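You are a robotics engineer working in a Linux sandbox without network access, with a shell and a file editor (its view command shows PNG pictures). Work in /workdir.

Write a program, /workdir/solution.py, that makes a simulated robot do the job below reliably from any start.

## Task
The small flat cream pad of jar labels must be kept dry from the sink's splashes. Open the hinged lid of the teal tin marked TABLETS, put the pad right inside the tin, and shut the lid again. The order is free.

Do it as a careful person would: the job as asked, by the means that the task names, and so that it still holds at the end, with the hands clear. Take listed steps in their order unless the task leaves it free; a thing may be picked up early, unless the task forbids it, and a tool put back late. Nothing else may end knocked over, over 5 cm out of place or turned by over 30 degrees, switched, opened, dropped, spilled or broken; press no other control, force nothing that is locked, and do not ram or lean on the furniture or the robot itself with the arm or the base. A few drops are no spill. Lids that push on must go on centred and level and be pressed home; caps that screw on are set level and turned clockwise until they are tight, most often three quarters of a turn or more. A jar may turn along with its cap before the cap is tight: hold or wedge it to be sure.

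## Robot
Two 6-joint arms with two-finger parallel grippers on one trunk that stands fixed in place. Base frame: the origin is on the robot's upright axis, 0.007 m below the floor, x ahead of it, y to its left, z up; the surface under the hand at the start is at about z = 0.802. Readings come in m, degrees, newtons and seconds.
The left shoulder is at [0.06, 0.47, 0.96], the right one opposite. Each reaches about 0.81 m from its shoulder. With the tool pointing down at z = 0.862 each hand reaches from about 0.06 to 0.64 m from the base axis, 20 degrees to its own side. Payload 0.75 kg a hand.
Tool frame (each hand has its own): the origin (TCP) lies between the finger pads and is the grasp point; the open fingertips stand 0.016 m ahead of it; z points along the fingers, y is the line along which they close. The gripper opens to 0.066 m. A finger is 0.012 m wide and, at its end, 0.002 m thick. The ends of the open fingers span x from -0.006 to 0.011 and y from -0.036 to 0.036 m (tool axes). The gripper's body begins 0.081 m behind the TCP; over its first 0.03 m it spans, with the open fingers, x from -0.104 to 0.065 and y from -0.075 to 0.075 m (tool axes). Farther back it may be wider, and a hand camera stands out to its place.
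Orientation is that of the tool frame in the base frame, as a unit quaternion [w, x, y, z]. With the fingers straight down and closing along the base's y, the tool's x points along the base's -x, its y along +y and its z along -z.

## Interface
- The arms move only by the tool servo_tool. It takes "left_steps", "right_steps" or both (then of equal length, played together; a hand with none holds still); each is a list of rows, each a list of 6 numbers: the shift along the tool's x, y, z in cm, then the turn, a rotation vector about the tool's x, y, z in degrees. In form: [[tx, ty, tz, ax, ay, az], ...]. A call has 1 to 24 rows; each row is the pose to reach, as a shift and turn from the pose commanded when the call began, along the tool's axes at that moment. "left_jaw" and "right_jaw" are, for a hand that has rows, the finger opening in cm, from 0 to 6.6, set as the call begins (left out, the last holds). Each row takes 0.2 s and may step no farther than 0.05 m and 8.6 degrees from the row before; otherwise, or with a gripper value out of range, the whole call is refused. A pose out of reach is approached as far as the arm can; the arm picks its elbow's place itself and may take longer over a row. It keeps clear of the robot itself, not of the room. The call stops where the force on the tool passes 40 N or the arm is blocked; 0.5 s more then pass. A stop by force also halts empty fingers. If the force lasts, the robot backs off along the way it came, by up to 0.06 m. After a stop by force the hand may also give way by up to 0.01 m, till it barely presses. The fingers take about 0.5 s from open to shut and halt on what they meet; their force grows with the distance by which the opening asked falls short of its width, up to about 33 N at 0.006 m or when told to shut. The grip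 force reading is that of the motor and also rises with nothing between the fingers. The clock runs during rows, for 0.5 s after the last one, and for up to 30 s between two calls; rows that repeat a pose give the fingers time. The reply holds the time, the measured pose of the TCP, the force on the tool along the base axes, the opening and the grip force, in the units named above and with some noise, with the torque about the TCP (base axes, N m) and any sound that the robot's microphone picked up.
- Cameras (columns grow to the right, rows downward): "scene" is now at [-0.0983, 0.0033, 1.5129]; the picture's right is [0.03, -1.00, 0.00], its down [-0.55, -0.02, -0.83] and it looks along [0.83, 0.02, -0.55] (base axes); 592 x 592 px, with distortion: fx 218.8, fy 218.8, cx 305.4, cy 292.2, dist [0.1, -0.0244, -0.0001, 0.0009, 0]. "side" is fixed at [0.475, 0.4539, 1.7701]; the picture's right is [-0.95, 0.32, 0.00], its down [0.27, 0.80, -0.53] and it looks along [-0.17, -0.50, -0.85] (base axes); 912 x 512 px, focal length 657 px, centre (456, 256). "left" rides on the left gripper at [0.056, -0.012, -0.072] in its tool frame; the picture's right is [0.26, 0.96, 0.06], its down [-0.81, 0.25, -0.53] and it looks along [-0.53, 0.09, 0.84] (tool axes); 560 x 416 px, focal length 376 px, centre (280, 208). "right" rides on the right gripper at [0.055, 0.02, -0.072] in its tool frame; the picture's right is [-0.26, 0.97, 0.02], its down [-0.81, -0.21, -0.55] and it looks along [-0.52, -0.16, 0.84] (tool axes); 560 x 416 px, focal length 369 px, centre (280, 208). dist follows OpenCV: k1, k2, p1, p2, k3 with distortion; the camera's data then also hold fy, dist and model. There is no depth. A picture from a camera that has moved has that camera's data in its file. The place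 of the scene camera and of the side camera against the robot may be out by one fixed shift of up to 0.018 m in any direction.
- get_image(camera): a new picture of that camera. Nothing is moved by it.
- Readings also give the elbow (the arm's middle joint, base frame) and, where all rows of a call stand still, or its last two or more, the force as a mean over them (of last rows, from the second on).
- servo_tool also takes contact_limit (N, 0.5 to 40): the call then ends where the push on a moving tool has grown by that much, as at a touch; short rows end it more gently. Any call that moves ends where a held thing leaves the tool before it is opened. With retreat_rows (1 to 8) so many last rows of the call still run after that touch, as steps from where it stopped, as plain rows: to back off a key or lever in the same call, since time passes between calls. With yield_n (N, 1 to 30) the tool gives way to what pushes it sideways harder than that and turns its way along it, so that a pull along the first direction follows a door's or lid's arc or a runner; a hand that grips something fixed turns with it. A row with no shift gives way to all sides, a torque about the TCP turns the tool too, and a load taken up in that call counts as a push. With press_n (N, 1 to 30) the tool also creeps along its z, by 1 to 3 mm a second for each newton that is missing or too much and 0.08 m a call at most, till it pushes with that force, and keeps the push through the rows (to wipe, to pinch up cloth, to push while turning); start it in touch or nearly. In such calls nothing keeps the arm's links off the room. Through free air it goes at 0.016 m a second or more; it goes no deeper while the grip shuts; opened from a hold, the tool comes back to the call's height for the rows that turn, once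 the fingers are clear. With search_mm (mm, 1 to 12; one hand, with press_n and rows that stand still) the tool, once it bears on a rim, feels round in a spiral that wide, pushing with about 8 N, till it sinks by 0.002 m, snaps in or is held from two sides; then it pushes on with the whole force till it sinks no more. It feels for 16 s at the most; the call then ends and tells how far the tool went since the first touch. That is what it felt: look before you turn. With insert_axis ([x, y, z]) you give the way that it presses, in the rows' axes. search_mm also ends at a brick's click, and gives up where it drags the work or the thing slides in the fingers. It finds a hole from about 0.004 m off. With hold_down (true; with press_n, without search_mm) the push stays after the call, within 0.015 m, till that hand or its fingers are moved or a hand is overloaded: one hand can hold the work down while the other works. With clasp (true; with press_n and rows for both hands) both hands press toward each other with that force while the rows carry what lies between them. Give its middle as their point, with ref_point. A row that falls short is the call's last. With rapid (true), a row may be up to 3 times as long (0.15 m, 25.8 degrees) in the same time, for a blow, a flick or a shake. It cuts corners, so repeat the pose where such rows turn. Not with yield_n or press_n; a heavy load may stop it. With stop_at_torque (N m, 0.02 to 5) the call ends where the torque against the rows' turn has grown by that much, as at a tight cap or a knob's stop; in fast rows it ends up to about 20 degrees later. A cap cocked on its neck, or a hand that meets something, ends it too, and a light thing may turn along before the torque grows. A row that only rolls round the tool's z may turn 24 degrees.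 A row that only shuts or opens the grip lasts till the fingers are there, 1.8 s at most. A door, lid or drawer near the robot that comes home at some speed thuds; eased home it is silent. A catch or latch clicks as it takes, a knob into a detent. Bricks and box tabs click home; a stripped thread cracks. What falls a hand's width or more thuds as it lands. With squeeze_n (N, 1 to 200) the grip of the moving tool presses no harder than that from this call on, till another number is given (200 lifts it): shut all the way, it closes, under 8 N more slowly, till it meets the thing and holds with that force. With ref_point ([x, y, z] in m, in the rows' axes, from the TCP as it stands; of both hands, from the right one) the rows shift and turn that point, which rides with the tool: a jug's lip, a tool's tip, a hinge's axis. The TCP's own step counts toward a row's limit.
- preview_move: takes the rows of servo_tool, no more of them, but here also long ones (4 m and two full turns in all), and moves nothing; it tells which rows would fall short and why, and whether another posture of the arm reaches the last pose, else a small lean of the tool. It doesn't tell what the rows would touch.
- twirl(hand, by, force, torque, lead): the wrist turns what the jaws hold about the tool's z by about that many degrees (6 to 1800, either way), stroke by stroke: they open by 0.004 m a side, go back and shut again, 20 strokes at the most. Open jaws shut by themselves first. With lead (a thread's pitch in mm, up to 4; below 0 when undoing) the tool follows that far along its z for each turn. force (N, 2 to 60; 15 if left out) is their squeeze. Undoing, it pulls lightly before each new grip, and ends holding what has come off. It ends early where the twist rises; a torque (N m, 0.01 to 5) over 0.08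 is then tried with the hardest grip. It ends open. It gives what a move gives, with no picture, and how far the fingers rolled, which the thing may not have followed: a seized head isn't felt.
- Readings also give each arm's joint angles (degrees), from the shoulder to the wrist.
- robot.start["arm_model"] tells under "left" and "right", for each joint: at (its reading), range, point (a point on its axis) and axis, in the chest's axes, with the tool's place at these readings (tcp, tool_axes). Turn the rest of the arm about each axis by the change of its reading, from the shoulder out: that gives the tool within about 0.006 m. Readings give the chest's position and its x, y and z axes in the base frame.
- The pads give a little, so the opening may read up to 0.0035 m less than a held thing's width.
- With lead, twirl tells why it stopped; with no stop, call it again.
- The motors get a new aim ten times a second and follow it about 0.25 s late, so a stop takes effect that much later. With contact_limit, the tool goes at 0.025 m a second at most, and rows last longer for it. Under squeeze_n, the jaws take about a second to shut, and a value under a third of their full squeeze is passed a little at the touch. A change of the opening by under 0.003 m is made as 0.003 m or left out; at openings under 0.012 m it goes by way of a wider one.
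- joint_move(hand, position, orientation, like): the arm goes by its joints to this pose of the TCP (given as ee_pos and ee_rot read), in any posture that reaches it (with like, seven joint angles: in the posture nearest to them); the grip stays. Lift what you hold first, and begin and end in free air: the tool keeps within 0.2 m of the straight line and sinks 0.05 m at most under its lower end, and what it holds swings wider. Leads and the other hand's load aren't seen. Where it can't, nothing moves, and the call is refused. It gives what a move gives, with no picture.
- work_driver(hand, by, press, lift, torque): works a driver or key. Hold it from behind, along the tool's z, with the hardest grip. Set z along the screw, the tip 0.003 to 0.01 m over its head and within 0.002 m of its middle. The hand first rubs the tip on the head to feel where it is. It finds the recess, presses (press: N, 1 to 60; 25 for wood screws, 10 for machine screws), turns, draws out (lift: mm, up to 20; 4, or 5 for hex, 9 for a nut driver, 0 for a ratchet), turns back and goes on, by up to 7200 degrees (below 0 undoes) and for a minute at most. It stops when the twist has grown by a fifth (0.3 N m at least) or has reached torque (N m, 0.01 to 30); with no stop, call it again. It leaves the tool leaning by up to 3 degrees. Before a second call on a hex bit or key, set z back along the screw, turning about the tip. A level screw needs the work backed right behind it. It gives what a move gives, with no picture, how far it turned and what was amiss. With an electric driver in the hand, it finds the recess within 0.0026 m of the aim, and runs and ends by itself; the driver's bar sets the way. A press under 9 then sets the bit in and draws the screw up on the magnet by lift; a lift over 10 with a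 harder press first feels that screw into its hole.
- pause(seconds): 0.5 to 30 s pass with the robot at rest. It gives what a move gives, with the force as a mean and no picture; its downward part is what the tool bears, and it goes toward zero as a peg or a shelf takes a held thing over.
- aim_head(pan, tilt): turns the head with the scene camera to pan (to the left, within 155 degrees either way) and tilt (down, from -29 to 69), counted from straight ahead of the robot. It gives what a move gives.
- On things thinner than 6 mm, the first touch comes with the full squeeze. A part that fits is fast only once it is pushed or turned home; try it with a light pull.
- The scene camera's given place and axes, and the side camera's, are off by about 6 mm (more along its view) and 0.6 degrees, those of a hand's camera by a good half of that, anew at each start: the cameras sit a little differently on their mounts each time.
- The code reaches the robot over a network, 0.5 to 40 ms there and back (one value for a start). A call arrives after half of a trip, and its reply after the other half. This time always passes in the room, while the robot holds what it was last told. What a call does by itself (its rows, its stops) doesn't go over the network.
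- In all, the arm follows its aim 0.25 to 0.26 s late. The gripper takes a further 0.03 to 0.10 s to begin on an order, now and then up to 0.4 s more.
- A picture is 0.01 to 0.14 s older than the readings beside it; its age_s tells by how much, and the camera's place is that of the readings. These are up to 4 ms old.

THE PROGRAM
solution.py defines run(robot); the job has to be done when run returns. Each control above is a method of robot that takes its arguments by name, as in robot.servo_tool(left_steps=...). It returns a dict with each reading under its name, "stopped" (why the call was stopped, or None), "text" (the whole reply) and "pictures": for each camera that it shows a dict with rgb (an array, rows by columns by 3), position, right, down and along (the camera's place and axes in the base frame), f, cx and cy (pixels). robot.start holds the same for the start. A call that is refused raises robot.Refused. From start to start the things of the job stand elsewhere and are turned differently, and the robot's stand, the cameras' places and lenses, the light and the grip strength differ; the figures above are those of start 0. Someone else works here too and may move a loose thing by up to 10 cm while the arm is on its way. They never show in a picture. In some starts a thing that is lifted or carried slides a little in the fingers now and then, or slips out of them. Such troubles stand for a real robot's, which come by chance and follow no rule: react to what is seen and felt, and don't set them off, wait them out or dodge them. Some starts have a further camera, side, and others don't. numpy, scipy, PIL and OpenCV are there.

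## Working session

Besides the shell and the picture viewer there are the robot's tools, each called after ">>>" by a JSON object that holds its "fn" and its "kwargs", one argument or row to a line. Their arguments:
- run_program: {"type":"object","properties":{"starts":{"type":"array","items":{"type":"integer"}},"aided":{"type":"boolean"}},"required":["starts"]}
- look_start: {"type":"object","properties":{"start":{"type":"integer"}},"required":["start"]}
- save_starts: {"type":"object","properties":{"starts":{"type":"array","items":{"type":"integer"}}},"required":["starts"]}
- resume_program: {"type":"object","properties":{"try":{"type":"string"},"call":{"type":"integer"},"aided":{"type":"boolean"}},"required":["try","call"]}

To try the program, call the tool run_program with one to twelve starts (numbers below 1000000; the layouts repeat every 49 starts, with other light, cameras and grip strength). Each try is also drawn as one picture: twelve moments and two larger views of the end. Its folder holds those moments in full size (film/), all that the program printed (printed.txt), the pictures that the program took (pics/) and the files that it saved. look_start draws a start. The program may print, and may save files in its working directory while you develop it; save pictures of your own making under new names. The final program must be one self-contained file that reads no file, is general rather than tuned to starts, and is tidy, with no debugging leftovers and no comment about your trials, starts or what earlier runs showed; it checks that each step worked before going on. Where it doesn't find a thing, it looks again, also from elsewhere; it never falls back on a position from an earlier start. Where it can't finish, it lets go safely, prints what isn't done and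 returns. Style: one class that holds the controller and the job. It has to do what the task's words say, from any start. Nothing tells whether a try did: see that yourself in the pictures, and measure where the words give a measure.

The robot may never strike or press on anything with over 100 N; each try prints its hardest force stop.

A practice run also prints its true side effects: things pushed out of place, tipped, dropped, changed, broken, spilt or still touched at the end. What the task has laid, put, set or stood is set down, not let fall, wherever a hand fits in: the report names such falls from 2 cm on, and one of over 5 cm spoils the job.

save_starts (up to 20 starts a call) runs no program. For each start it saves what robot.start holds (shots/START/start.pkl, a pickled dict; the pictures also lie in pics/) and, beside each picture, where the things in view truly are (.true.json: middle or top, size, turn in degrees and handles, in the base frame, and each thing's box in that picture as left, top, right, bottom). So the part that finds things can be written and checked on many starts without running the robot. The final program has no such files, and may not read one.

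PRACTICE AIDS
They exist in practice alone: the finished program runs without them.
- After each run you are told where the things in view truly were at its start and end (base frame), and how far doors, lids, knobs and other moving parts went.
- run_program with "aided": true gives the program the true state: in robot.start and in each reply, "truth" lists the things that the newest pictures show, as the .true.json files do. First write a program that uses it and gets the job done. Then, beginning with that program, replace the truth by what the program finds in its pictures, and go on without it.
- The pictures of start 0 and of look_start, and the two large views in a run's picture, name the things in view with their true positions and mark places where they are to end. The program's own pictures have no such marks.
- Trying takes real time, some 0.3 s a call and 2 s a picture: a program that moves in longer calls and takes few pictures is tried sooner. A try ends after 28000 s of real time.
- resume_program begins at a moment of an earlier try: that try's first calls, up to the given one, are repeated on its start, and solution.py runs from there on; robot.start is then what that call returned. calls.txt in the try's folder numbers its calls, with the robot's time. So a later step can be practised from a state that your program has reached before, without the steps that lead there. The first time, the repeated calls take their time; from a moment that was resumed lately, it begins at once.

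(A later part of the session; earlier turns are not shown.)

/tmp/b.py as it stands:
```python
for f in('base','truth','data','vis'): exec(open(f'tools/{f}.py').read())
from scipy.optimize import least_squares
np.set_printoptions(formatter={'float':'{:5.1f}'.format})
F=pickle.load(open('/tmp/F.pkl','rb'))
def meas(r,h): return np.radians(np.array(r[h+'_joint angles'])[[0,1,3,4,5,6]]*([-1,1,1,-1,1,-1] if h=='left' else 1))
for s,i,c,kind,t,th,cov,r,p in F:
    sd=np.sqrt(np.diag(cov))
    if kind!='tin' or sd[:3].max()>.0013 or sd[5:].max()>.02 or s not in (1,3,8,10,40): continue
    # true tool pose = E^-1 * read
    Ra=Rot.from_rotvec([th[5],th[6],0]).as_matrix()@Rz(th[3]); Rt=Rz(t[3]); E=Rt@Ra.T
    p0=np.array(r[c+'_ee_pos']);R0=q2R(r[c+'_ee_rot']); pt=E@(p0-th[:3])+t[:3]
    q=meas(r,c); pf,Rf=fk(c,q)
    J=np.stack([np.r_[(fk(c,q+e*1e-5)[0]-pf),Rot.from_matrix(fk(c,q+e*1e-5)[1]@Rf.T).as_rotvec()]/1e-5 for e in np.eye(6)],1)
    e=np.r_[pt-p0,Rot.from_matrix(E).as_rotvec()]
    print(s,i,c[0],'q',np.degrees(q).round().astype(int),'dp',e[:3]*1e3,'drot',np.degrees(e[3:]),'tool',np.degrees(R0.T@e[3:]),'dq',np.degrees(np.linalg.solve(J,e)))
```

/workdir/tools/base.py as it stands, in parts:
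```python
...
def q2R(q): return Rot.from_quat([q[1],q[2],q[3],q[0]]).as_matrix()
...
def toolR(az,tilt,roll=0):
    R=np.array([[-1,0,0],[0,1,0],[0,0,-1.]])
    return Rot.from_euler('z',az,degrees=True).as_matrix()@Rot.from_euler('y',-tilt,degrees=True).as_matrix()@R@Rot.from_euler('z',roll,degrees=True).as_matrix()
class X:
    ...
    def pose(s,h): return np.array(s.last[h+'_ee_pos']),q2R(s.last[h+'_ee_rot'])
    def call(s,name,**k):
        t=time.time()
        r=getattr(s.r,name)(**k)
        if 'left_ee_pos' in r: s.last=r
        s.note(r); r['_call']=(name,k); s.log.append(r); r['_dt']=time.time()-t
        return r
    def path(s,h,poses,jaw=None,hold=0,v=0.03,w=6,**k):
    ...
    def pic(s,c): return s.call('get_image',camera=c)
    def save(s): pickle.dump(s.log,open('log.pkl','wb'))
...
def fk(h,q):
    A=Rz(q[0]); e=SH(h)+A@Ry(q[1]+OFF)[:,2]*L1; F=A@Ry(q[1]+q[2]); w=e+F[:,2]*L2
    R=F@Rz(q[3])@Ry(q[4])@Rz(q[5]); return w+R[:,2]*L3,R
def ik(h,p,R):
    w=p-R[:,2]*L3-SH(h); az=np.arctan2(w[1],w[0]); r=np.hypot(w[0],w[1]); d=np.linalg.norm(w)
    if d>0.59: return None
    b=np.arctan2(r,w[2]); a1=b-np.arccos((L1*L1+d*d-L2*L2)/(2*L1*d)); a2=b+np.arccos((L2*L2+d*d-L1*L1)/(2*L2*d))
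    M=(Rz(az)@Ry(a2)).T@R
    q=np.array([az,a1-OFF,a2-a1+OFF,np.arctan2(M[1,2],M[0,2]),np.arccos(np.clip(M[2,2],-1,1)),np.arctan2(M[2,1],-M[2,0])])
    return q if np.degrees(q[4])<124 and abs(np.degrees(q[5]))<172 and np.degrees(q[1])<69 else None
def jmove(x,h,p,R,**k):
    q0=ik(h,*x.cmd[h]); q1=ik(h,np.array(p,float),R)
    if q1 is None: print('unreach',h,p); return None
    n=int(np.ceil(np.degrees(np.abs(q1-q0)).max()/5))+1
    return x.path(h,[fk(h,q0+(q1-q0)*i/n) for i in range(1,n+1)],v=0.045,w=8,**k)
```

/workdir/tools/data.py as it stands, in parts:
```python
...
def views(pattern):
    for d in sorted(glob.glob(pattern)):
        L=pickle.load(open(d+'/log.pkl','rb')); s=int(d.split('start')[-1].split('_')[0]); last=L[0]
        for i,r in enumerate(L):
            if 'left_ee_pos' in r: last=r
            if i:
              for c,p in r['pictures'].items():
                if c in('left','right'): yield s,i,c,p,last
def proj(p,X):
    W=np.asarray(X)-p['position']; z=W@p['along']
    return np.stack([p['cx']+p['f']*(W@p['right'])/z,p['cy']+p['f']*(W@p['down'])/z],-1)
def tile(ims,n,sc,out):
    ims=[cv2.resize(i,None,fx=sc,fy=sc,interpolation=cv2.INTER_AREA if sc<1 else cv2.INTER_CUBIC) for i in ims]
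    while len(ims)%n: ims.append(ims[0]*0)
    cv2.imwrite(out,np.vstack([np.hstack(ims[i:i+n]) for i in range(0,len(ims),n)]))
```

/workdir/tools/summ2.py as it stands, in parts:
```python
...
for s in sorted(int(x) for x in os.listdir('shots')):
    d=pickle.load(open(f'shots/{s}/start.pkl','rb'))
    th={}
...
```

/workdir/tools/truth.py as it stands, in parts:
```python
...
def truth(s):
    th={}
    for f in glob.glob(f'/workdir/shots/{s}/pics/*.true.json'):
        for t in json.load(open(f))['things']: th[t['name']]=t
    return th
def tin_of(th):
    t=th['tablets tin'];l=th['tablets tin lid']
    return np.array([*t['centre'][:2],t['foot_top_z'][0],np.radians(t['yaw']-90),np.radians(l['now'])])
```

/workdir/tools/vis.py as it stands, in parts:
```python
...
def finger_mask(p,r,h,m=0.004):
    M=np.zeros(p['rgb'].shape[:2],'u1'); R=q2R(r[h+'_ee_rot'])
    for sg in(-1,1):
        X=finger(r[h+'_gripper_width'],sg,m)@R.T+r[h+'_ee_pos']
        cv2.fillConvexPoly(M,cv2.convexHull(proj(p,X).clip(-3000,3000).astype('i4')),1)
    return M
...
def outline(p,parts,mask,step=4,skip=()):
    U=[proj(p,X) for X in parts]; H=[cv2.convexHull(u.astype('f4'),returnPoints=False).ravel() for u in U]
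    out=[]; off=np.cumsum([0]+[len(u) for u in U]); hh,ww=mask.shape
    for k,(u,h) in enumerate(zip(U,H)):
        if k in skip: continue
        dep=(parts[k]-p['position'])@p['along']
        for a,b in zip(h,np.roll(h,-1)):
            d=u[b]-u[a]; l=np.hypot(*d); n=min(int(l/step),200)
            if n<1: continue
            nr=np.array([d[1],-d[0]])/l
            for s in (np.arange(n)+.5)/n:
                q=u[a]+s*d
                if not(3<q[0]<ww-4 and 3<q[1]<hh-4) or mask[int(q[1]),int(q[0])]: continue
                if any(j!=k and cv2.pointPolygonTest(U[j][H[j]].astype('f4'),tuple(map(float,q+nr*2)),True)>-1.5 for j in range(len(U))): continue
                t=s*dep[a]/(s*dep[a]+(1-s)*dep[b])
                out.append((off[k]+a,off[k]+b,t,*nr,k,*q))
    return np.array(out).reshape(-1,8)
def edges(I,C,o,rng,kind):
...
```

View /workdir/v/a.png

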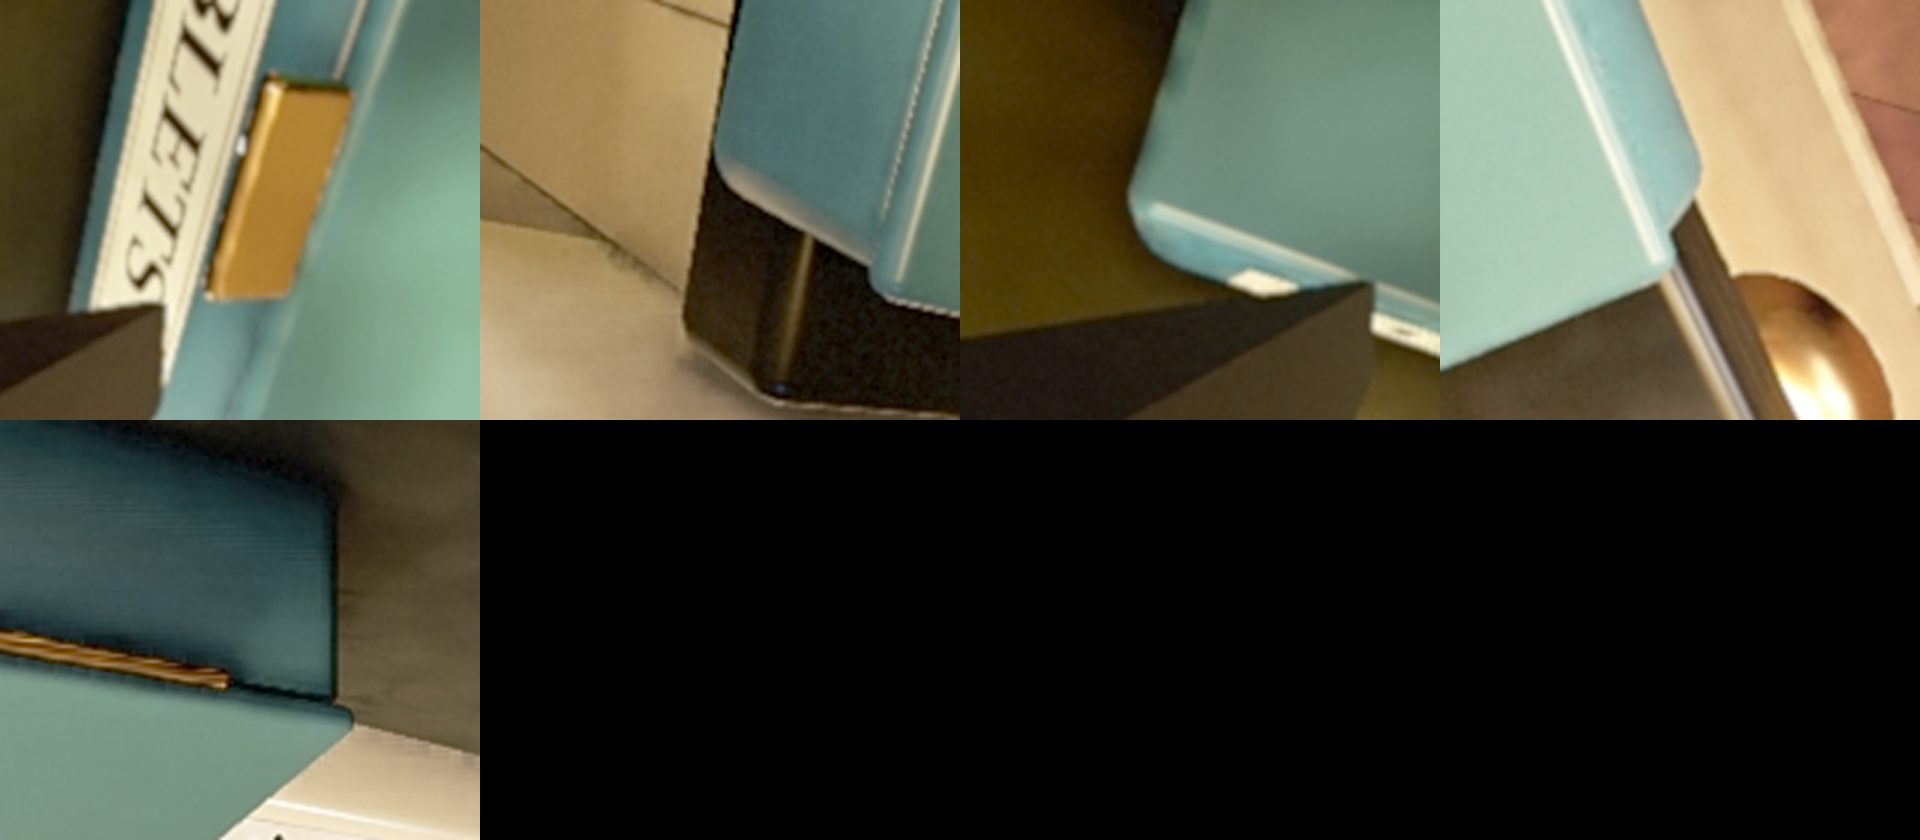

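```bash
cd /workdir; cat > /tmp/a.py <<'E'
for f in('base','truth','data','vis'): exec(open(f'tools/{f}.py').read())
np.set_printoptions(formatter={'float':'{:5.1f}'.format})
V=list(views('runs/006_*'))+list(views('runs/005_*'))
keys=['bx0','bx1','by','br','lx0','lx1','ly','lz0','lz1']
DIM.update(lr=.0025,lz1=.006)
D=dict(DIM); TH={}
sig=np.array([.02,.02,.02,.1,.002,.1,.1])
for it in range(4):
  A=np.zeros((len(keys),)*2);g=np.zeros(len(keys));F=[];rr=[]
  for k,(s,i,c,p,r) in enumerate(V):
    th=truth(s);M=finger_mask(p,r,c)
    for kind in('tin','pad'):
      t=np.r_[tin_of(th),0,0]
      if kind=='pad':
        if it<3: continue
        q=th['pad of jar labels']; t=np.r_[q['centre'][:2],t[2],np.radians(q['yaw']),0,0,0]
      f=fit(p,t,kind,M,sig,D=D)
      if f is None: continue
      good=(abs(f['r'])<1)&(f['w']>0)
      if good.sum()<50 or good.mean()<.6: continue
      F.append((s,i,c,kind,t,f['th'],f['cov'],r,{a:b for a,b in p.items() if a!='rgb'}))
      if kind=='pad': continue
      r0=f['r'];W=f['w']/(1+(r0/.7)**2)/.49*.15; rr+=list(r0[f['w']>0])
      J=np.stack([(f['res'](f['th']+e*1e-5)-r0)/1e-5 for e in np.eye(7)],1)
      K=np.stack([(f['res'](f['th'],{**D,n:D[n]+1e-5})-r0)/1e-5 for n in keys],1)
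      cov=np.linalg.inv(J.T@(W[:,None]*J)+np.diag(1/sig**2)); gt=J.T@(W*r0)+(f['th']-t)/sig**2
      B=J.T@(W[:,None]*K); A+=K.T@(W[:,None]*K)-B.T@cov@B; g+=K.T@(W*r0)-B.T@cov@gt
  P=np.diag([1/.002**2]*len(keys)); P[2,2]=1e10
  d=-np.linalg.solve(A+P,g+P@np.array([D[n]-DIM[n] for n in keys]))
  for n,e in zip(keys,d): D[n]+=e
  print(len(F),np.median(np.abs(rr)),{n:round(float(D[n])*1000,1) for n in keys})
print(np.sqrt(np.diag(np.linalg.inv(A+P)))*1e3)
pickle.dump(F,open('/tmp/F.pkl','wb'))
E
python3 /tmp/a.py;python3 /tmp/b.py | cut -c1-135
```

```text
83 0.1753250176260951 {'bx0': -54.5, 'bx1': 54.8, 'by': 75.0, 'br': 8.1, 'lx0': 1.0, 'lx1': 113.8, 'ly': 76.1, 'lz0': -0.1, 'lz1': 5.8}
83 0.1638027264037937 {'bx0': -54.6, 'bx1': 54.7, 'by': 75.0, 'br': 7.2, 'lx0': 0.8, 'lx1': 113.3, 'ly': 76.1, 'lz0': -0.3, 'lz1': 5.4}
82 0.1491526771917828 {'bx0': -54.8, 'bx1': 54.8, 'by': 75.0, 'br': 7.0, 'lx0': 0.7, 'lx1': 113.0, 'ly': 76.0, 'lz0': -0.5, 'lz1': 5.3}
118 0.14060336078075936 {'bx0': -54.9, 'bx1': 54.9, 'by': 75.0, 'br': 7.0, 'lx0': 0.8, 'lx1': 112.9, 'ly': 76.0, 'lz0': -0.6, 'lz1': 5.2}
[  0.8   0.8   0.0   0.3   0.8   0.8   0.1   0.3   0.3]
1 7 l q [-68  27  51  36  77  99] dp [  6.7   5.9  -3.5] drot [  1.2   1.6   1.2] tool [  2.1  -1.1  -0.2] dq [  1.1   1.1  -2.0  -1.3 
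1 9 l q [-68  26  61  36  69  83] dp [  6.8   8.0  -4.1] drot [  1.2   1.4   1.3] tool [  2.2  -0.4  -0.4] dq [  1.1   0.5  -0.7  -1.1 
1 15 l q [-50  21  63  -8  76  14] dp [  2.3   9.3  -4.0] drot [  0.6   1.9  -0.3] tool [  1.4   1.3  -0.3] dq [  1.4  -0.1   0.7  -1.6
1 17 l q [-64  16  78  35  52  97] dp [  8.2   8.4  -3.3] drot [  1.0   1.7   1.3] tool [  1.9  -1.1  -0.8] dq [  1.5   0.3  -0.8  -2.2
1 23 r q [ 40  12  67  -1  87 -58] dp [ -6.4   2.7  -7.6] drot [  0.3  -1.1  -1.6] tool [  1.3   0.2   1.5] dq [  1.3  -1.8   4.3  -1.2
1 25 r q [  35   -9  114   24   27 -159] dp [  2.3 -31.9  16.6] drot [  0.8   0.8  -0.6] tool [  0.2  -0.2   1.2] dq [ -5.3  -3.8   0.8
1 29 r q [ 61   3  92 -21  53 134] dp [  6.9   0.2  -5.6] drot [  0.3   2.1  -0.7] tool [  1.7   0.4   1.4] dq [ -1.6   1.2  -1.1   2.8
1 33 r q [  62    6   80  -30   63 -154] dp [  4.4  -0.9  -7.9] drot [  0.9   0.8  -0.4] tool [  0.7  -0.2   1.0] dq [ -1.0   0.1   1.2
10 14 l q [-53  18  61  -1  77 -39] dp [  4.3   2.1  -1.7] drot [  0.6  -0.8   0.1] tool [ -0.7  -0.7   0.3] dq [  0.2   0.1   0.2   0.
10 19 l q [-73  29  52  48  76 148] dp [  2.1  -2.6   3.6] drot [  0.9  -2.2   0.8] tool [  2.3   0.9   0.5] dq [ -0.5   1.4  -2.0   2.
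10 22 l q [-70  32  43  27  94 -41] dp [  3.8  -1.8   0.9] drot [  0.6  -1.9   0.8] tool [ -1.6  -1.3  -0.4] dq [ -0.4   1.3  -1.7   2.
10 27 r q [ 61  24  59 -16  76  85] dp [ -3.7   3.1   0.1] drot [  4.0   0.4  -1.9] tool [ -2.7   1.0   3.4] dq [  0.0  -2.0   3.5   1.
10 29 r q [ 49   4 100   5  24 133] dp [  0.2  -3.7   6.2] drot [  4.2   1.7  -2.7] tool [ -1.2   1.8   4.8] dq [ -0.6  -1.3   1.7   2.
10 35 r q [ 60  28  47 -13  79 117] dp [ -4.0   6.6  -3.1] drot [  1.6   0.3  -1.5] tool [ -0.6   0.6   2.1] dq [  0.7   0.0   0.8  -0.
3 13 l q [-60  28  45  22  87  45] dp [  8.2   4.5   3.0] drot [  3.3  -1.1  -3.7] tool [ -0.4   1.2   4.9] dq [  0.7   0.9  -2.0   0.9
3 19 l q [-52   6  92  16  41  63] dp [  0.2   1.6  -3.4] drot [  3.8  -3.3  -3.5] tool [ -0.4   1.3   6.0] dq [ -0.5  -0.0   0.9   2.7
3 22 l q [ -56   15   74    4   44 -166] dp [ -1.5   0.5  -6.0] drot [  4.3  -3.4  -4.1] tool [  0.2  -1.4   6.7] dq [ -0.4   0.4   0.0
3 26 l q [-53  11  78  15  51  92] dp [  5.6   3.8  -3.8] drot [  3.0  -2.2  -4.3] tool [ -0.1  -0.1   5.6] dq [  1.0   0.0   0.7  -0.8
3 31 r q [ 53   6  85  -4  51 112] dp [  4.9  -2.2  -7.2] drot [ -2.1  -0.8  -0.1] tool [  0.5  -1.8  -1.1] dq [  0.0   0.9  -0.2  -2.0
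3 37 r q [ 62   3  91 -19  49 126] dp [  7.4  -1.4  -4.9] drot [ -2.3  -0.7  -0.5] tool [  0.7  -2.1  -1.1] dq [ -0.2   1.4  -1.2  -1.6
3 39 r q [50 17 56  4 93 41] dp [  6.8  -5.3  -4.6] drot [ -1.0  -0.2   0.5] tool [  0.9   0.1  -0.7] dq [ -0.8   0.3   0.3  -0.4   0.1
40 12 l q [ -70   25   69   47   53 -162] dp [  0.4   0.5   2.1] drot [  2.2  -0.2  -0.9] tool [ -0.7  -0.5   2.2] dq [  0.1   0.3  -1.
40 17 l q [-50   9  84   5  51  37] dp [  3.0   2.5   0.4] drot [  1.6  -1.4  -2.1] tool [ -0.2   0.4   2.9] dq [  0.4   0.1  -0.3   0.
40 20 l q [ -53   11   81    8   36 -158] dp [ -2.2   0.4  -2.2] drot [  2.0  -1.1  -2.1] tool [ -0.7  -0.4   2.9] dq [  0.0  -0.1   0.
40 28 r q [ 49  -8 109  -2  32  83] dp [  5.2  -3.0  -1.8] drot [  1.4   1.7  -1.1] tool [  0.0   0.7   2.3] dq [ -1.5   0.3  -0.0   3.
40 33 r q [  65   18   80  -53   61 -156] dp [-27.4 -15.0 -16.0] drot [  1.5  -4.8  -0.9] tool [ -4.1   2.9   1.4] dq [  3.5  -5.2  13.
40 37 r q [ 70  16  82 -46  61 147] dp [  5.1  -7.1  -6.5] drot [ -0.0   2.8  -1.2] tool [  2.8   0.3   1.2] dq [ -1.5  -0.0  -0.1   3.
8 12 l q [-58  19  60   6  66 -68] dp [  2.9  -1.4   0.6] drot [  1.4  -0.1   1.5] tool [ -1.8  -0.9  -0.6] dq [ -0.5   1.7  -3.1   1.9
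8 15 l q [-67  18  78  50  58  68] dp [  2.1   3.9   3.0] drot [  0.0  -1.2   1.2] tool [  0.1   1.6  -0.5] dq [ -0.1  -0.2   0.3   1.8
8 18 l q [-68  18  74  26  61 -56] dp [  0.7  -1.6   1.0] drot [  0.6  -0.8   1.3] tool [ -1.4  -0.6  -0.5] dq [ -0.6   0.9  -1.4   1.7
8 20 l q [-72  35  45  37  85 -22] dp [ -0.8   0.5   0.6] drot [  0.0  -1.4   2.0] tool [ -1.9  -0.0  -1.5] dq [ -0.6   0.6  -0.6   1.9
8 22 l q [ -71   35   42   28   77 -102] dp [  2.7  -2.0   3.2] drot [  0.6  -0.6   1.9] tool [ -0.7  -1.7  -1.0] dq [ -0.3   2.6  -5.0
8 28 r q [ 58  12  81 -42  69 -49] dp [  3.2  -1.6   0.5] drot [ -0.4   0.4  -0.3] tool [ -0.6   0.3  -0.1] dq [ -0.5   0.5  -0.9   0.4
8 31 r q [ 59  -9 115 -33  26 130] dp [  2.3  -2.1  -0.7] drot [ -0.2  -0.1   0.3] tool [  0.1   0.2  -0.3] dq [ -0.7  -0.1   0.2   1.3
8 33 r q [ 65   8  87 -31  55 125] dp [  2.2  -2.7   0.0] drot [ -0.2   0.2   0.2] tool [  0.3   0.2  -0.2] dq [ -0.6  -0.2   0.2   0.7
8 35 r q [54 19 54 -6 87 74] dp [  1.1  -3.3  -0.3] drot [ -0.1   0.2   0.4] tool [  0.1   0.3  -0.4] dq [ -0.5  -0.4   0.6   0.4  -0.1
```

```bash
cd /workdir; cat tools/base.py - > solution.py <<'E'
def run(robot):
    x=X(robot); rec=[]
    try:
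        home={'left':([0.25,0.45,1.16],toolR(0,0,0)),'right':([0.25,-0.45,1.16],toolR(0,0,0))}
        for h in home:
            x.path(h,[(x.cmd[h][0]+[0,0,-0.0],x.cmd[h][1]),home[h]],v=0.045)
        x.call('aim_head',pan=5,tilt=45); x.pic('scene')
        for h,sg in (('left',1),('right',-1)):
            x.pic(h)
            for p,az,tilt in (([0.26,0.47*sg,1.2],20*sg,45),([0.28,0.35*sg,1.15],-40*sg,20)):
                jmove(x,h,p,toolR(az,tilt,0),hold=2); x.pic(h)
        for h,sg in (('left',1),('right',-1)):
          for p,tilt in (([0.36,0.02*sg,1.06],40),([0.3,0.25*sg,1.03],10)):
            jmove(x,h,p,toolR(-50*sg,tilt,30))
            q=ik(h,*x.cmd[h])
            for d in (1,2,2.5,2.5,2,1.5,1,0.5,0,-.5,-.7,0,1,2):
                qc=q+np.radians(d)*np.array([1,-1,-1,1,1,1])
                r=x.path(h,[fk(h,qc)],v=0.045,w=8.4)
                rec.append((h,qc,ik(h,*x.pose(h)),r[h+'_force']))
          jmove(x,h,*home[h])
    finally: x.save(); pickle.dump(rec,open('rec.pkl','wb'))
E
```

```text
(no output)
```

>>> {"fn": "run_program", "kwargs": {
  "starts": [14,27,34]
}}

```text
start 14: the program ran to its end; ended at 73 s after 76 calls; force stops 0; side effects: none; picture: runs/007_start14/film.png
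truly, at the start (base frame, m): tablets tin lid middle [0.477, 0.004, 0.96], turned to -0.0 degrees (shut 0.0, open 100.0); pad of jar labels middle [0.562, 0.2, 0.909], turned 171.0 degrees; tablets tin middle [0.476, 0.005, 0.931], turned 24.0 degrees; right fryer dial middle [0.635, 0.086, 1.153], turned to 0.0 degrees (shut 0.0, open 240.0); left fryer dial middle [0.641, 0.261, 1.153], turned to 0.0 degrees (shut 0.0, open 240.0); washing-up bowl middle [0.519, -0.666, 0.87], turned -92.0 degrees
truly, at the end (base frame, m): tablets tin lid middle [0.477, 0.004, 0.96], turned to -0.0 degrees (shut 0.0, open 100.0); pad of jar labels middle [0.562, 0.2, 0.909], turned 171.0 degrees; tablets tin middle [0.476, 0.005, 0.931], turned 24.0 degrees; left fryer dial middle [0.641, 0.261, 1.153], turned to 0.0 degrees (shut 0.0, open 240.0)
truly, parts that move: tablets tin lid turns from 0 (shut) to 100 (open) degrees: -0 at the start, -0 to -0 on the way, -0 at the end; right fryer dial turns from 0 (shut) to 240 (open) degrees: 0 at the start, 0 to 0 on the way, 0 at the end; left fryer dial turns from 0 (shut) to 240 (open) degrees: 0 at the start, 0 to 0 on the way, 0 at the end; left fryer drawer slides from 0 (shut) to 200 (open) mm: 0 at the start, 0 to 0 on the way, 0 at the end; right fryer drawer slides from 0 (shut) to 200 (open) mm: 0 at the start, 0 to 0 on the way, 0 at the end

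start 27: the program ran to its end; ended at 73 s after 76 calls; force stops 0; side effects: none; picture: runs/007_start27/film.png
truly, at the start (base frame, m): tablets tin lid middle [0.529, -0.09, 0.972], turned to -0.0 degrees (shut 0.0, open 100.0); pad of jar labels middle [0.497, 0.12, 0.921], turned 154.0 degrees; tablets tin middle [0.528, -0.09, 0.943], turned 71.0 degrees; right fryer dial middle [0.65, -0.011, 1.166], turned to 0.0 degrees (shut 0.0, open 240.0)
truly, at the end (base frame, m): tablets tin lid middle [0.529, -0.09, 0.972], turned to -0.0 degrees (shut 0.0, open 100.0); pad of jar labels middle [0.497, 0.12, 0.921], turned 154.0 degrees; tablets tin middle [0.528, -0.09, 0.943], turned 71.0 degrees
truly, parts that move: tablets tin lid turns from 0 (shut) to 100 (open) degrees: -0 at the start, -0 to -0 on the way, -0 at the end; right fryer dial turns from 0 (shut) to 240 (open) degrees: 0 at the start, 0 to 0 on the way, 0 at the end; left fryer dial turns from 0 (shut) to 240 (open) degrees: 0 at the start, 0 to 0 on the way, 0 at the end; right fryer drawer slides from 0 (shut) to 200 (open) mm: 0 at the start, 0 to 0 on the way, 0 at the end; left fryer drawer slides from 0 (shut) to 200 (open) mm: 0 at the start, 0 to 0 on the way, 0 at the end

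start 34: the program ran to its end; ended at 74 s after 76 calls; force stops 0; side effects: none; picture: runs/007_start34/film.png
truly, at the start (base frame, m): tablets tin lid middle [0.534, -0.008, 0.96], turned to 0.0 degrees (shut 0.0, open 100.0); pad of jar labels middle [0.449, 0.193, 0.909], turned -72.0 degrees; tablets tin middle [0.534, -0.007, 0.931], turned -9.0 degrees; left fryer dial middle [0.65, 0.236, 1.154], turned to 0.0 degrees (shut 0.0, open 240.0)
truly, at the end (base frame, m): tablets tin lid middle [0.534, -0.008, 0.96], turned to 0.0 degrees (shut 0.0, open 100.0); pad of jar labels middle [0.449, 0.193, 0.909], turned -72.0 degrees; tablets tin middle [0.534, -0.007, 0.931], turned -9.0 degrees
truly, parts that move: tablets tin lid turns from 0 (shut) to 100 (open) degrees: 0 at the start, 0 to 0 on the way, 0 at the end; left fryer dial turns from 0 (shut) to 240 (open) degrees: 0 at the start, 0 to 0 on the way, 0 at the end; right fryer dial turns from 0 (shut) to 240 (open) degrees: 0 at the start, 0 to 0 on the way, 0 at the end; right fryer drawer slides from 0 (shut) to 200 (open) mm: 0 at the start, 0 to 0 on the way, 0 at the end; left fryer drawer slides from 0 (shut) to 200 (open) mm: 0 at the start, 0 to 0 on the way, 0 at the end
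```

```bash
cd /workdir; cat > /tmp/a.py <<'E'
for f in('base','truth','data','vis'): exec(open(f'tools/{f}.py').read())
np.set_printoptions(formatter={'float':'{:5.2f}'.format})
ims=[]
for s in (14,27,34):
    rec=pickle.load(open(f'runs/007_start{s}/rec.pkl','rb'))
    for k in range(4):
        r=rec[14*k:14*k+14]; e=np.degrees([a[2]-a[1] for a in r])*[1,-1,-1,1,1,1]
        if s==14 and k==0:
            for a,b,d in zip(e,r,(1,2,2.5,2.5,2,1.5,1,0.5,0,-.5,-.7,0,1,2)): print(d,a,a+d,b[3])
        up=e[[2,13]].mean(0); dn=e[[9,10]].mean(0)
        print(s,r[0][0],np.degrees(r[0][1][1:3]),'half',(dn-up)/2,'mid',(dn+up)/2*[1,-1,-1,1,1,1])
for s,i,c,p,r in views('runs/007_*'): ims.append(p['rgb'][:,:,::-1])
tile(ims,6,.56,'v/a.png')
E
python3 /tmp/a.py
```

```text
1 [ 0.19 -0.42 -0.71 -0.70 -0.28  0.57] [ 1.19  0.58  0.29  0.30  0.72  1.57] [-4.4, 6.8, -7.3]
2 [-0.06 -1.44 -0.48 -0.24 -0.15  0.01] [ 1.94  0.56  1.52  1.76  1.85  2.01] [0.0, 0.5, -7.8]
2.5 [-0.05 -1.42 -0.84 -0.38 -0.29  0.19] [ 2.45  1.08  1.66  2.12  2.21  2.69] [0.8, -1.8, -8.2]
2.5 [-0.02 -1.50 -0.67 -0.02  0.05  0.03] [ 2.48  1.00  1.83  2.48  2.55  2.53] [1.1, -1.0, -8.6]
2 [ 0.21 -0.98 -0.30  0.12 -0.19 -0.02] [ 2.21  1.02  1.70  2.12  1.81  1.98] [6.7, -10.6, 2.2]
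1.5 [ 0.34 -0.49 -0.32 -0.04 -0.20  0.30] [ 1.84  1.01  1.18  1.46  1.30  1.80] [4.1, -3.1, 0.1]
1 [ 0.21 -0.02  0.11  0.10  0.27 -0.03] [ 1.21  0.98  1.11  1.10  1.27  0.97] [4.4, -7.3, 5.0]
0.5 [ 0.17  0.46 -0.28  0.38  0.09 -0.16] [ 0.67  0.96  0.22  0.88  0.59  0.34] [4.9, -3.7, 6.3]
0 [ 0.30  0.75 -0.09  0.11 -0.05  0.51] [ 0.30  0.75 -0.09  0.11 -0.05  0.51] [0.9, -0.8, 6.2]
-0.5 [ 0.18  0.69 -0.01  0.31  0.03 -0.07] [-0.32  0.19 -0.51 -0.19 -0.47 -0.57] [1.7, -1.3, 6.5]
-0.7 [ 0.15  0.48  0.27  0.15  0.27 -0.09] [-0.55 -0.22 -0.43 -0.55 -0.43 -0.79] [-2.5, 4.7, -0.1]
0 [-0.19 -0.23 -0.17 -0.14  0.27 -0.30] [-0.19 -0.23 -0.17 -0.14  0.27 -0.30] [-7.3, 9.7, -6.2]
1 [-0.08 -1.23 -0.15 -0.13  0.26  0.00] [ 0.92 -0.23  0.85  0.87  1.26  1.00] [-1.9, 4.4, -7.8]
2 [-0.08 -1.67 -0.42 -0.43 -0.15 -0.28] [ 1.92  0.33  1.58  1.57  1.85  1.72] [0.5, -0.1, -9.2]
14 left [ 9.76 84.06] half [ 0.12  1.07  0.38  0.32  0.18 -0.02] mid [ 0.05  0.48  0.25 -0.08 -0.04 -0.06]
14 left [-13.48 108.97] half [ 0.08  0.84  0.27  0.37  0.06 -0.03] mid [ 0.46 -0.04  0.20 -0.42  0.02  0.38]
14 right [ 9.76 84.06] half [ 0.06  0.92  0.59  0.29  0.12  0.04] mid [ 0.20  1.07 -0.01 -0.55  0.52  0.23]
14 right [-13.48 108.97] half [ 0.18  0.69  0.49  0.18  0.10  0.26] mid [ 0.07  0.62  0.05 -0.43  0.04  0.27]
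27 left [ 9.76 84.06] half [ 0.18  1.07  0.31  0.24  0.08 -0.01] mid [-0.28  1.16  0.08  0.99  0.22 -0.62]
27 left [-13.48 108.97] half [ 0.05  0.65  0.65  0.29  0.37  0.06] mid [-0.20  0.45  0.06  0.52  0.20 -0.34]
27 right [ 9.76 84.06] half [ 0.24  1.09  0.42  0.08  0.25  0.30] mid [-0.19  0.44  0.14  0.20  0.05 -0.23]
27 right [-13.48 108.97] half [ 0.22  0.62  0.53  0.16  0.14  0.20] mid [-0.36 -0.09  0.23  0.48  0.14 -0.53]
34 left [ 9.76 84.06] half [ 0.16  1.19  0.23  0.32 -0.18 -0.08] mid [-0.24  0.94  0.35  0.84  0.10 -0.51]
34 left [-13.48 108.97] half [ 0.25  0.93  0.35  0.24 -0.06  0.17] mid [-0.32  0.49  0.07  0.52  0.09 -0.48]
34 right [ 9.76 84.06] half [ 0.06  1.10  0.60  0.42  0.20 -0.09] mid [ 0.14  1.07  0.15 -0.70  0.31  0.31]
34 right [-13.48 108.97] half [-0.03  0.82  0.41  0.28  0.02 -0.02] mid [ 0.25  0.54  0.10 -0.52  0.07  0.30]
```

View /workdir/v/a.png

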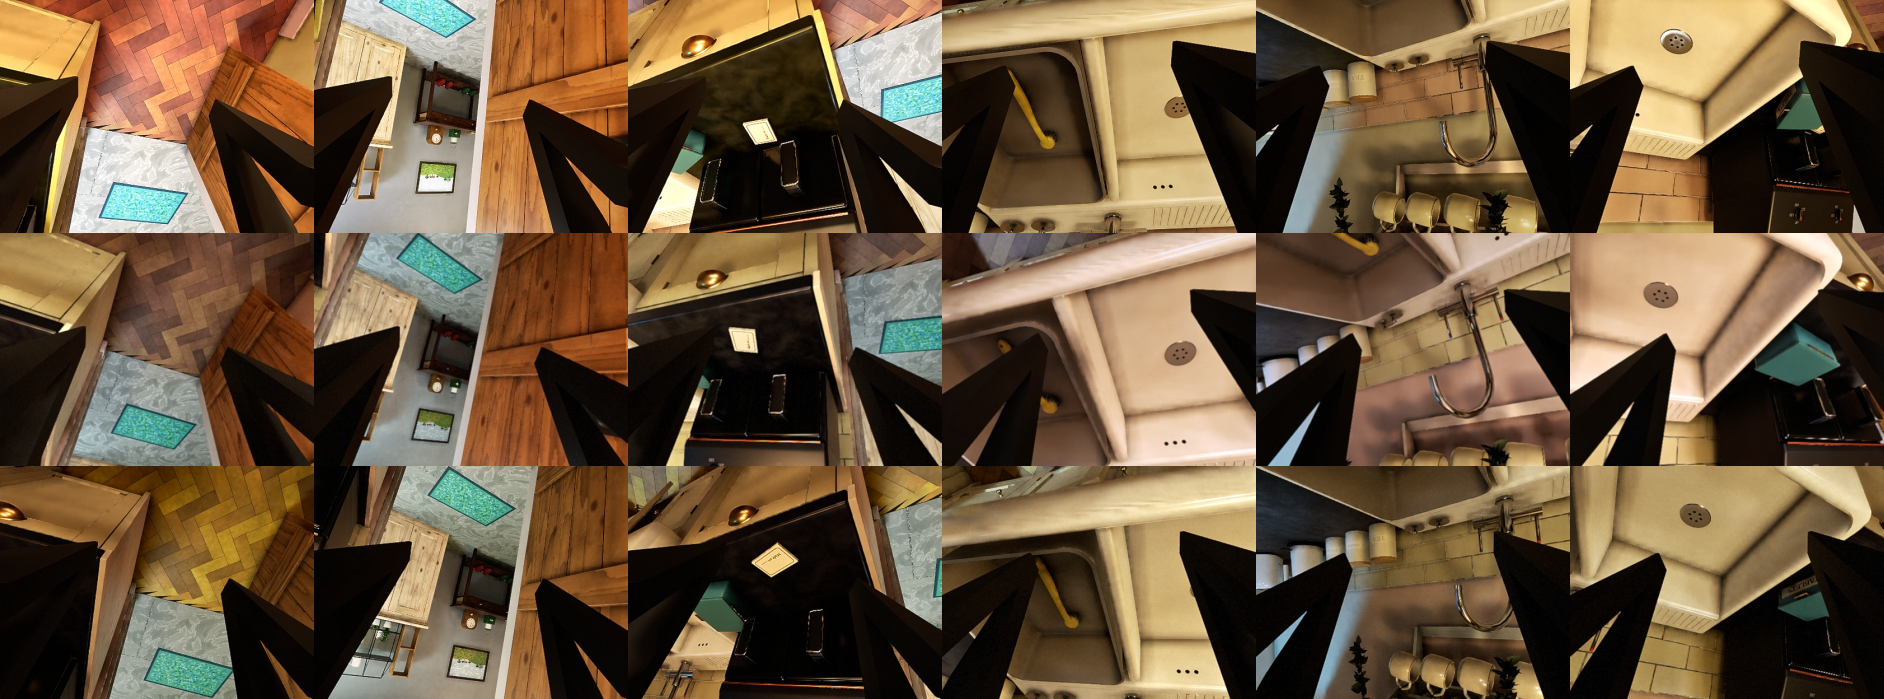

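```bash
cd /workdir; cat > /tmp/a.py <<'E'
for f in('base','truth','data','vis'): exec(open(f'tools/{f}.py').read())
np.set_printoptions(formatter={'float':'{:6.2f}'.format})
# reading noise
A=[]
for s,i,c,p,r in views('runs/006_start1'):
    if c=='right':
        R=q2R(r[c+'_ee_rot']); A.append((R.T@np.c_[p['right'],p['down'],p['along']],R.T@(p['position']-r[c+'_ee_pos']),p['age_s']))
for a in A: print(Rot.from_matrix(a[0]@A[0][0].T).as_rotvec(degrees=True),a[1]*1e3,a[2])
V=[(p,r,c) for s,i,c,p,r in views('runs/007_*')]
for s in range(49):
    d=pickle.load(open(f'shots/{s}/start.pkl','rb')); V+=[(d['pictures'][c],d,c) for c in('left','right')]
G=np.array([-.002,.008,0,.0015,-.014,.02,.003,.017]); G0=G.copy()
def fing(G,w,sg,e):
    X=np.array([[x,sg*(w/2+y),z] for z,g in((.016,G[:4]),(-.02,G[4:])) for x in g[:2] for y in g[2:]])
    return X
def fitf(p,r,c,G):
    R=q2R(r[c+'_ee_rot']); w=r[c+'_gripper_width']; C=np.sqrt(p['rgb'].astype('f4'))*16; I=-C.mean(2)
    def parts(e,G): return [((fing(G,w,sg,0)@R.T+r[c+'_ee_pos']-p['position']-R@e[:3])@Rot.from_rotvec(R@e[3:]).as_matrix())+p['position'] for sg in(-1,1)]
    e=np.zeros(6); sig=np.array([.003]*3+[.006]*3)
    for rng in(24,16,8,4,3):
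        o=outline(p,parts(e,G),np.zeros(I.shape,'u1'),step=3); o=o[(o[:,0]%8<4)|(o[:,1]%8<4)]
        Q,wt=edges(I,C,o,rng,'f'); a,b=o[:,0].astype(int),o[:,1].astype(int)
        def res(e,G):
            X=np.vstack(parts(e,G)); return ((proj(p,X[a]+o[:,2:3]*(X[b]-X[a]))-Q)*o[:,3:5]).sum(1)
        for it in range(4):
            r0=res(e,G); J=np.stack([(res(e+k*1e-5,G)-r0)/1e-5 for k in np.eye(6)],1); k=max(.7,rng/4); W=wt/(1+(r0/k)**2)/k**2*.1
            cov=np.linalg.inv(J.T@(W[:,None]*J)+np.diag(sig**-2)); gt=J.T@(W*r0)+e/sig**2; e=e-cov@gt
    K=np.stack([(res(e+cov@gt,G+k*1e-5)-r0)/1e-5 for k in np.eye(8)],1); B=J.T@(W[:,None]*K)
    return e,((abs(r0)<1)&(wt>.3)).mean(),K.T@(W[:,None]*K)-B.T@cov@B,K.T@(W*r0)-B.T@cov@gt,parts(e,G),Q,r0
for it in range(6):
    O=[fitf(*v,G) for v in V]; ok=[o for o in O if o[1]>(.45 if it<2 else .7)]
    P=np.eye(8)/.002**2; P[2,2]=1e9
    G=G-np.linalg.solve(sum(o[2] for o in ok)+P,sum(o[3] for o in ok)+P@(G-G0))
    E=np.array([o[0] for o in ok])*1e3
    print(len(ok),G*1e3,'e',E.mean(0)[:3],E.std(0)[:3],np.median(np.abs(np.concatenate([o[6] for o in ok]))))
for o in O[:12]: print(o[0]*1e3,round(o[1],2))
ims=[]
for k in(1,5,7,11):
    p=V[k][0]; im=cv2.resize(p['rgb'][:,:,::-1],None,fx=5,fy=5,interpolation=cv2.INTER_CUBIC); im=(255*(im/255.)**.5).astype('u1')
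    for X in O[k][4]:
        U=proj(p,X)*5+2; cv2.polylines(im,[cv2.convexHull(U.astype('i4'))],True,(0,0,255)); u,v=U[:4].mean(0).astype(int); ims.append(im[v-150:v+150,u-115:u+115].copy())
tile(ims,8,1,'v/a.png')
E
python3 /tmp/a.py
```

```text
[  0.00   0.00   0.00] [ 54.00  17.04 -70.00] 0.074
[  0.01   0.06  -0.01] [ 53.67  16.91 -70.15] 0.075
[  0.06   0.00  -0.07] [ 53.76  17.36 -69.61] 0.098
[  0.04   0.11  -0.03] [ 53.89  17.38 -69.97] 0.084
[ -0.03   0.12   0.02] [ 53.58  17.12 -69.91] 0.082
50 [ -1.76   7.76   0.02   1.75 -14.55  19.35   3.47  16.71] e [ -0.08  -0.70   2.78] [  2.87   2.14   2.62] 0.6857173452850178
58 [ -1.55   7.64   0.02   1.98 -14.42  18.88   3.53  15.28] e [  0.05  -0.88   2.16] [  2.88   2.20   2.69] 0.6366261330287956/tmp/a.py:35: RuntimeWarning: Mean of empty slice.
  print(len(ok),G*1e3,'e',E.mean(0)[:3],E.std(0)[:3],np.median(np.abs(np.concatenate([o[6] for o in ok]))))
numpy/_core/_methods.py:144: RuntimeWarning: invalid value encountered in scalar divide
  ret = ret.dtype.type(ret / rcount)
Traceback (most recent call last):
  File "/tmp/a.py", line 35, in <module>
    print(len(ok),G*1e3,'e',E.mean(0)[:3],E.std(0)[:3],np.median(np.abs(np.concatenate([o[6] for o in ok]))))
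                            ~~~~~~~~~^^^^
IndexError: invalid index to scalar variable.
```

View /workdir/v/a.png

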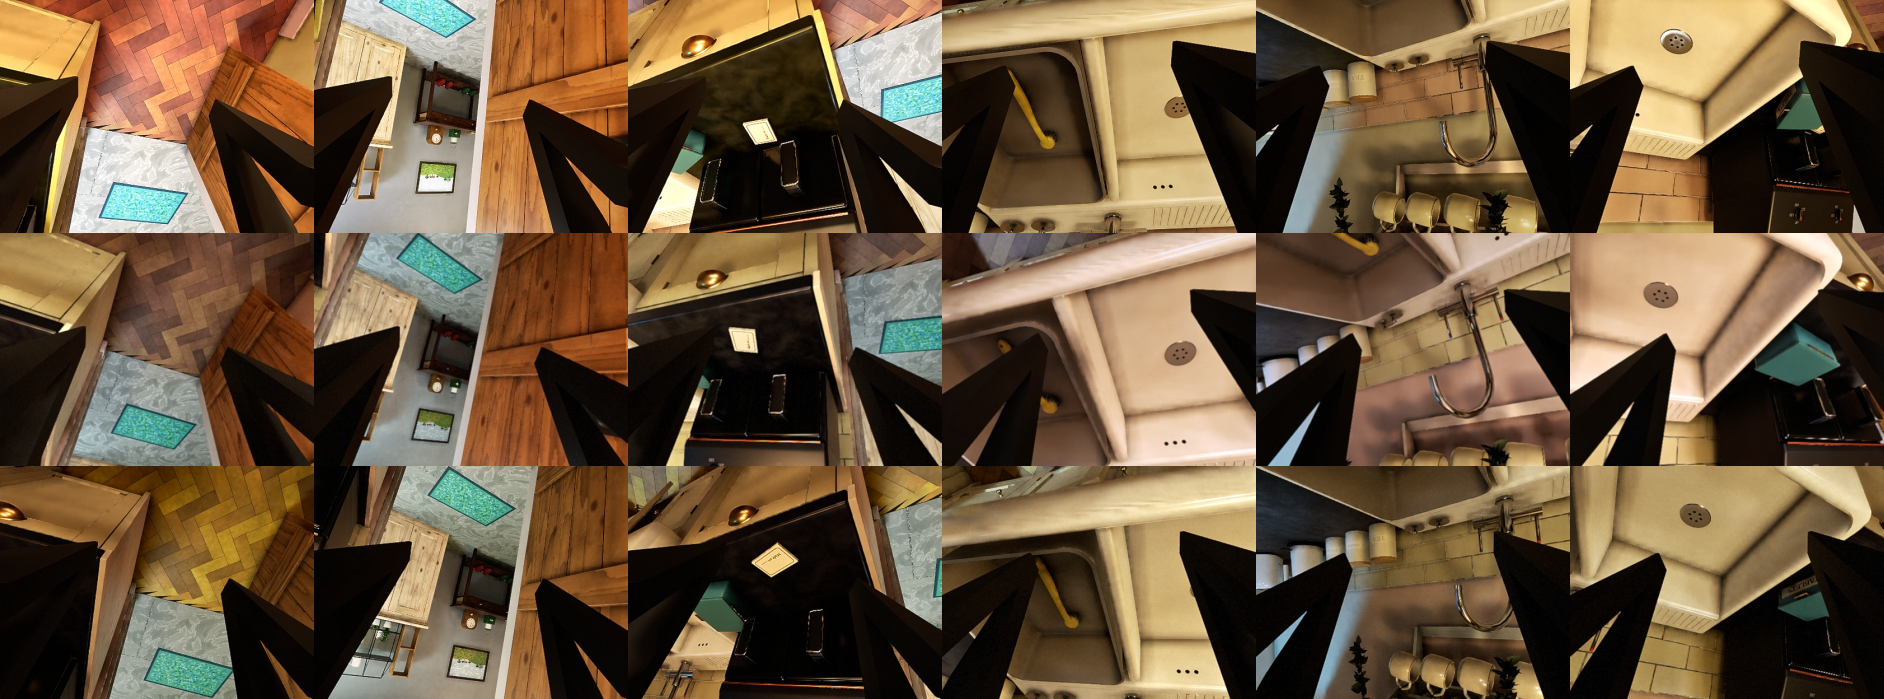

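```bash
cd /workdir; python3 - <<'E'
s=open('/tmp/a.py').read()
s=s[:s.index('# reading')]+s[s.index('V=[(p'):]
s=s.replace("G0=G.copy()","G=np.array([[[x,y] for g in(G[:4],G[4:]) for x in g[:2] for y in g[2:]]]*2).ravel(); G0=G.copy()")
s=s.replace("X=np.array([[x,sg*(w/2+y),z] for z,g in((.016,G[:4]),(-.02,G[4:])) for x in g[:2] for y in g[2:]])","g=G.reshape(2,8,2)[(sg+1)//2]; X=np.c_[g[:,0],sg*(w/2+g[:,1]),[.016]*4+[-.02]*4]")
s=s.replace("np.eye(8)],1)","np.eye(32)],1)").replace("P=np.eye(8)/.002**2; P[2,2]=1e9","P=np.eye(32)/.002**2").replace("(.45 if it<2 else .7)","(.3 if it<2 else .5)")
s=s.replace("print(len(ok),G*1e3,'e'","print(len(ok),'e'").replace("for o in O[:12]","print(G.reshape(4,8)*1e3)\nfor o in O[:12]")
open('/tmp/a.py','w').write(s)
E
python3 /tmp/a.py
```

```text
100 e [  0.02  -0.62   2.13] [  2.48   1.97   2.58] 1.0934627342159298
103 e [  0.02  -0.04   1.45] [  2.61   2.09   2.81] 1.068659909463872
42 e [ -0.17  -0.63   1.42] [  3.12   2.30   3.45] 0.5395102145025429
57 e [  0.97  -0.08   0.53] [  3.01   2.14   3.59] 0.4757702698611357
84 e [  0.62   0.11   0.62] [  2.85   2.17   3.46] 0.37074574475652744
110 e [  0.20  -0.01   0.26] [  2.79   1.99   3.50] 0.18047489659326765
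[[ -1.13  -0.33  -2.00   1.50   8.80  -0.27   8.59   1.80]
 [-13.89   3.12 -14.00  17.00  18.73   2.68  15.87  17.27]
 [ -1.09   0.45  -1.28   0.49   8.62   0.52   8.42   2.81]
 [-14.17   4.03 -14.00  17.00  19.19   2.82  15.94  17.85]]
[  2.74   0.95  -5.01  -0.19  -3.64  -4.54] 0.79
[  2.76   0.75  -4.90   1.14  -4.97  -4.71] 0.98
[  3.16   0.72  -5.48   1.43  -4.76  -4.53] 0.7
[ -4.72  -0.79   5.05  -3.41  -0.40  10.33] 0.54
[ -4.13  -0.58   2.69   0.61  -4.84   1.09] 0.48
[ -4.11  -0.38   4.09  -6.16   0.30  14.90] 0.54
[  2.73   1.54   1.48   4.74  -0.64  -5.93] 0.82
[  2.77   1.29   1.75   4.63  -0.81  -5.46] 0.99
[  3.11   1.25   2.18   3.80  -0.51  -7.47] 0.85
[ -2.85  -0.64   3.59   0.77  -3.70  -1.07] 0.96
[ -2.96  -0.45   3.87  -1.05  -3.76   2.98] 0.98
[ -2.88  -0.29   3.68  -1.12  -4.25   3.51] 0.76
```

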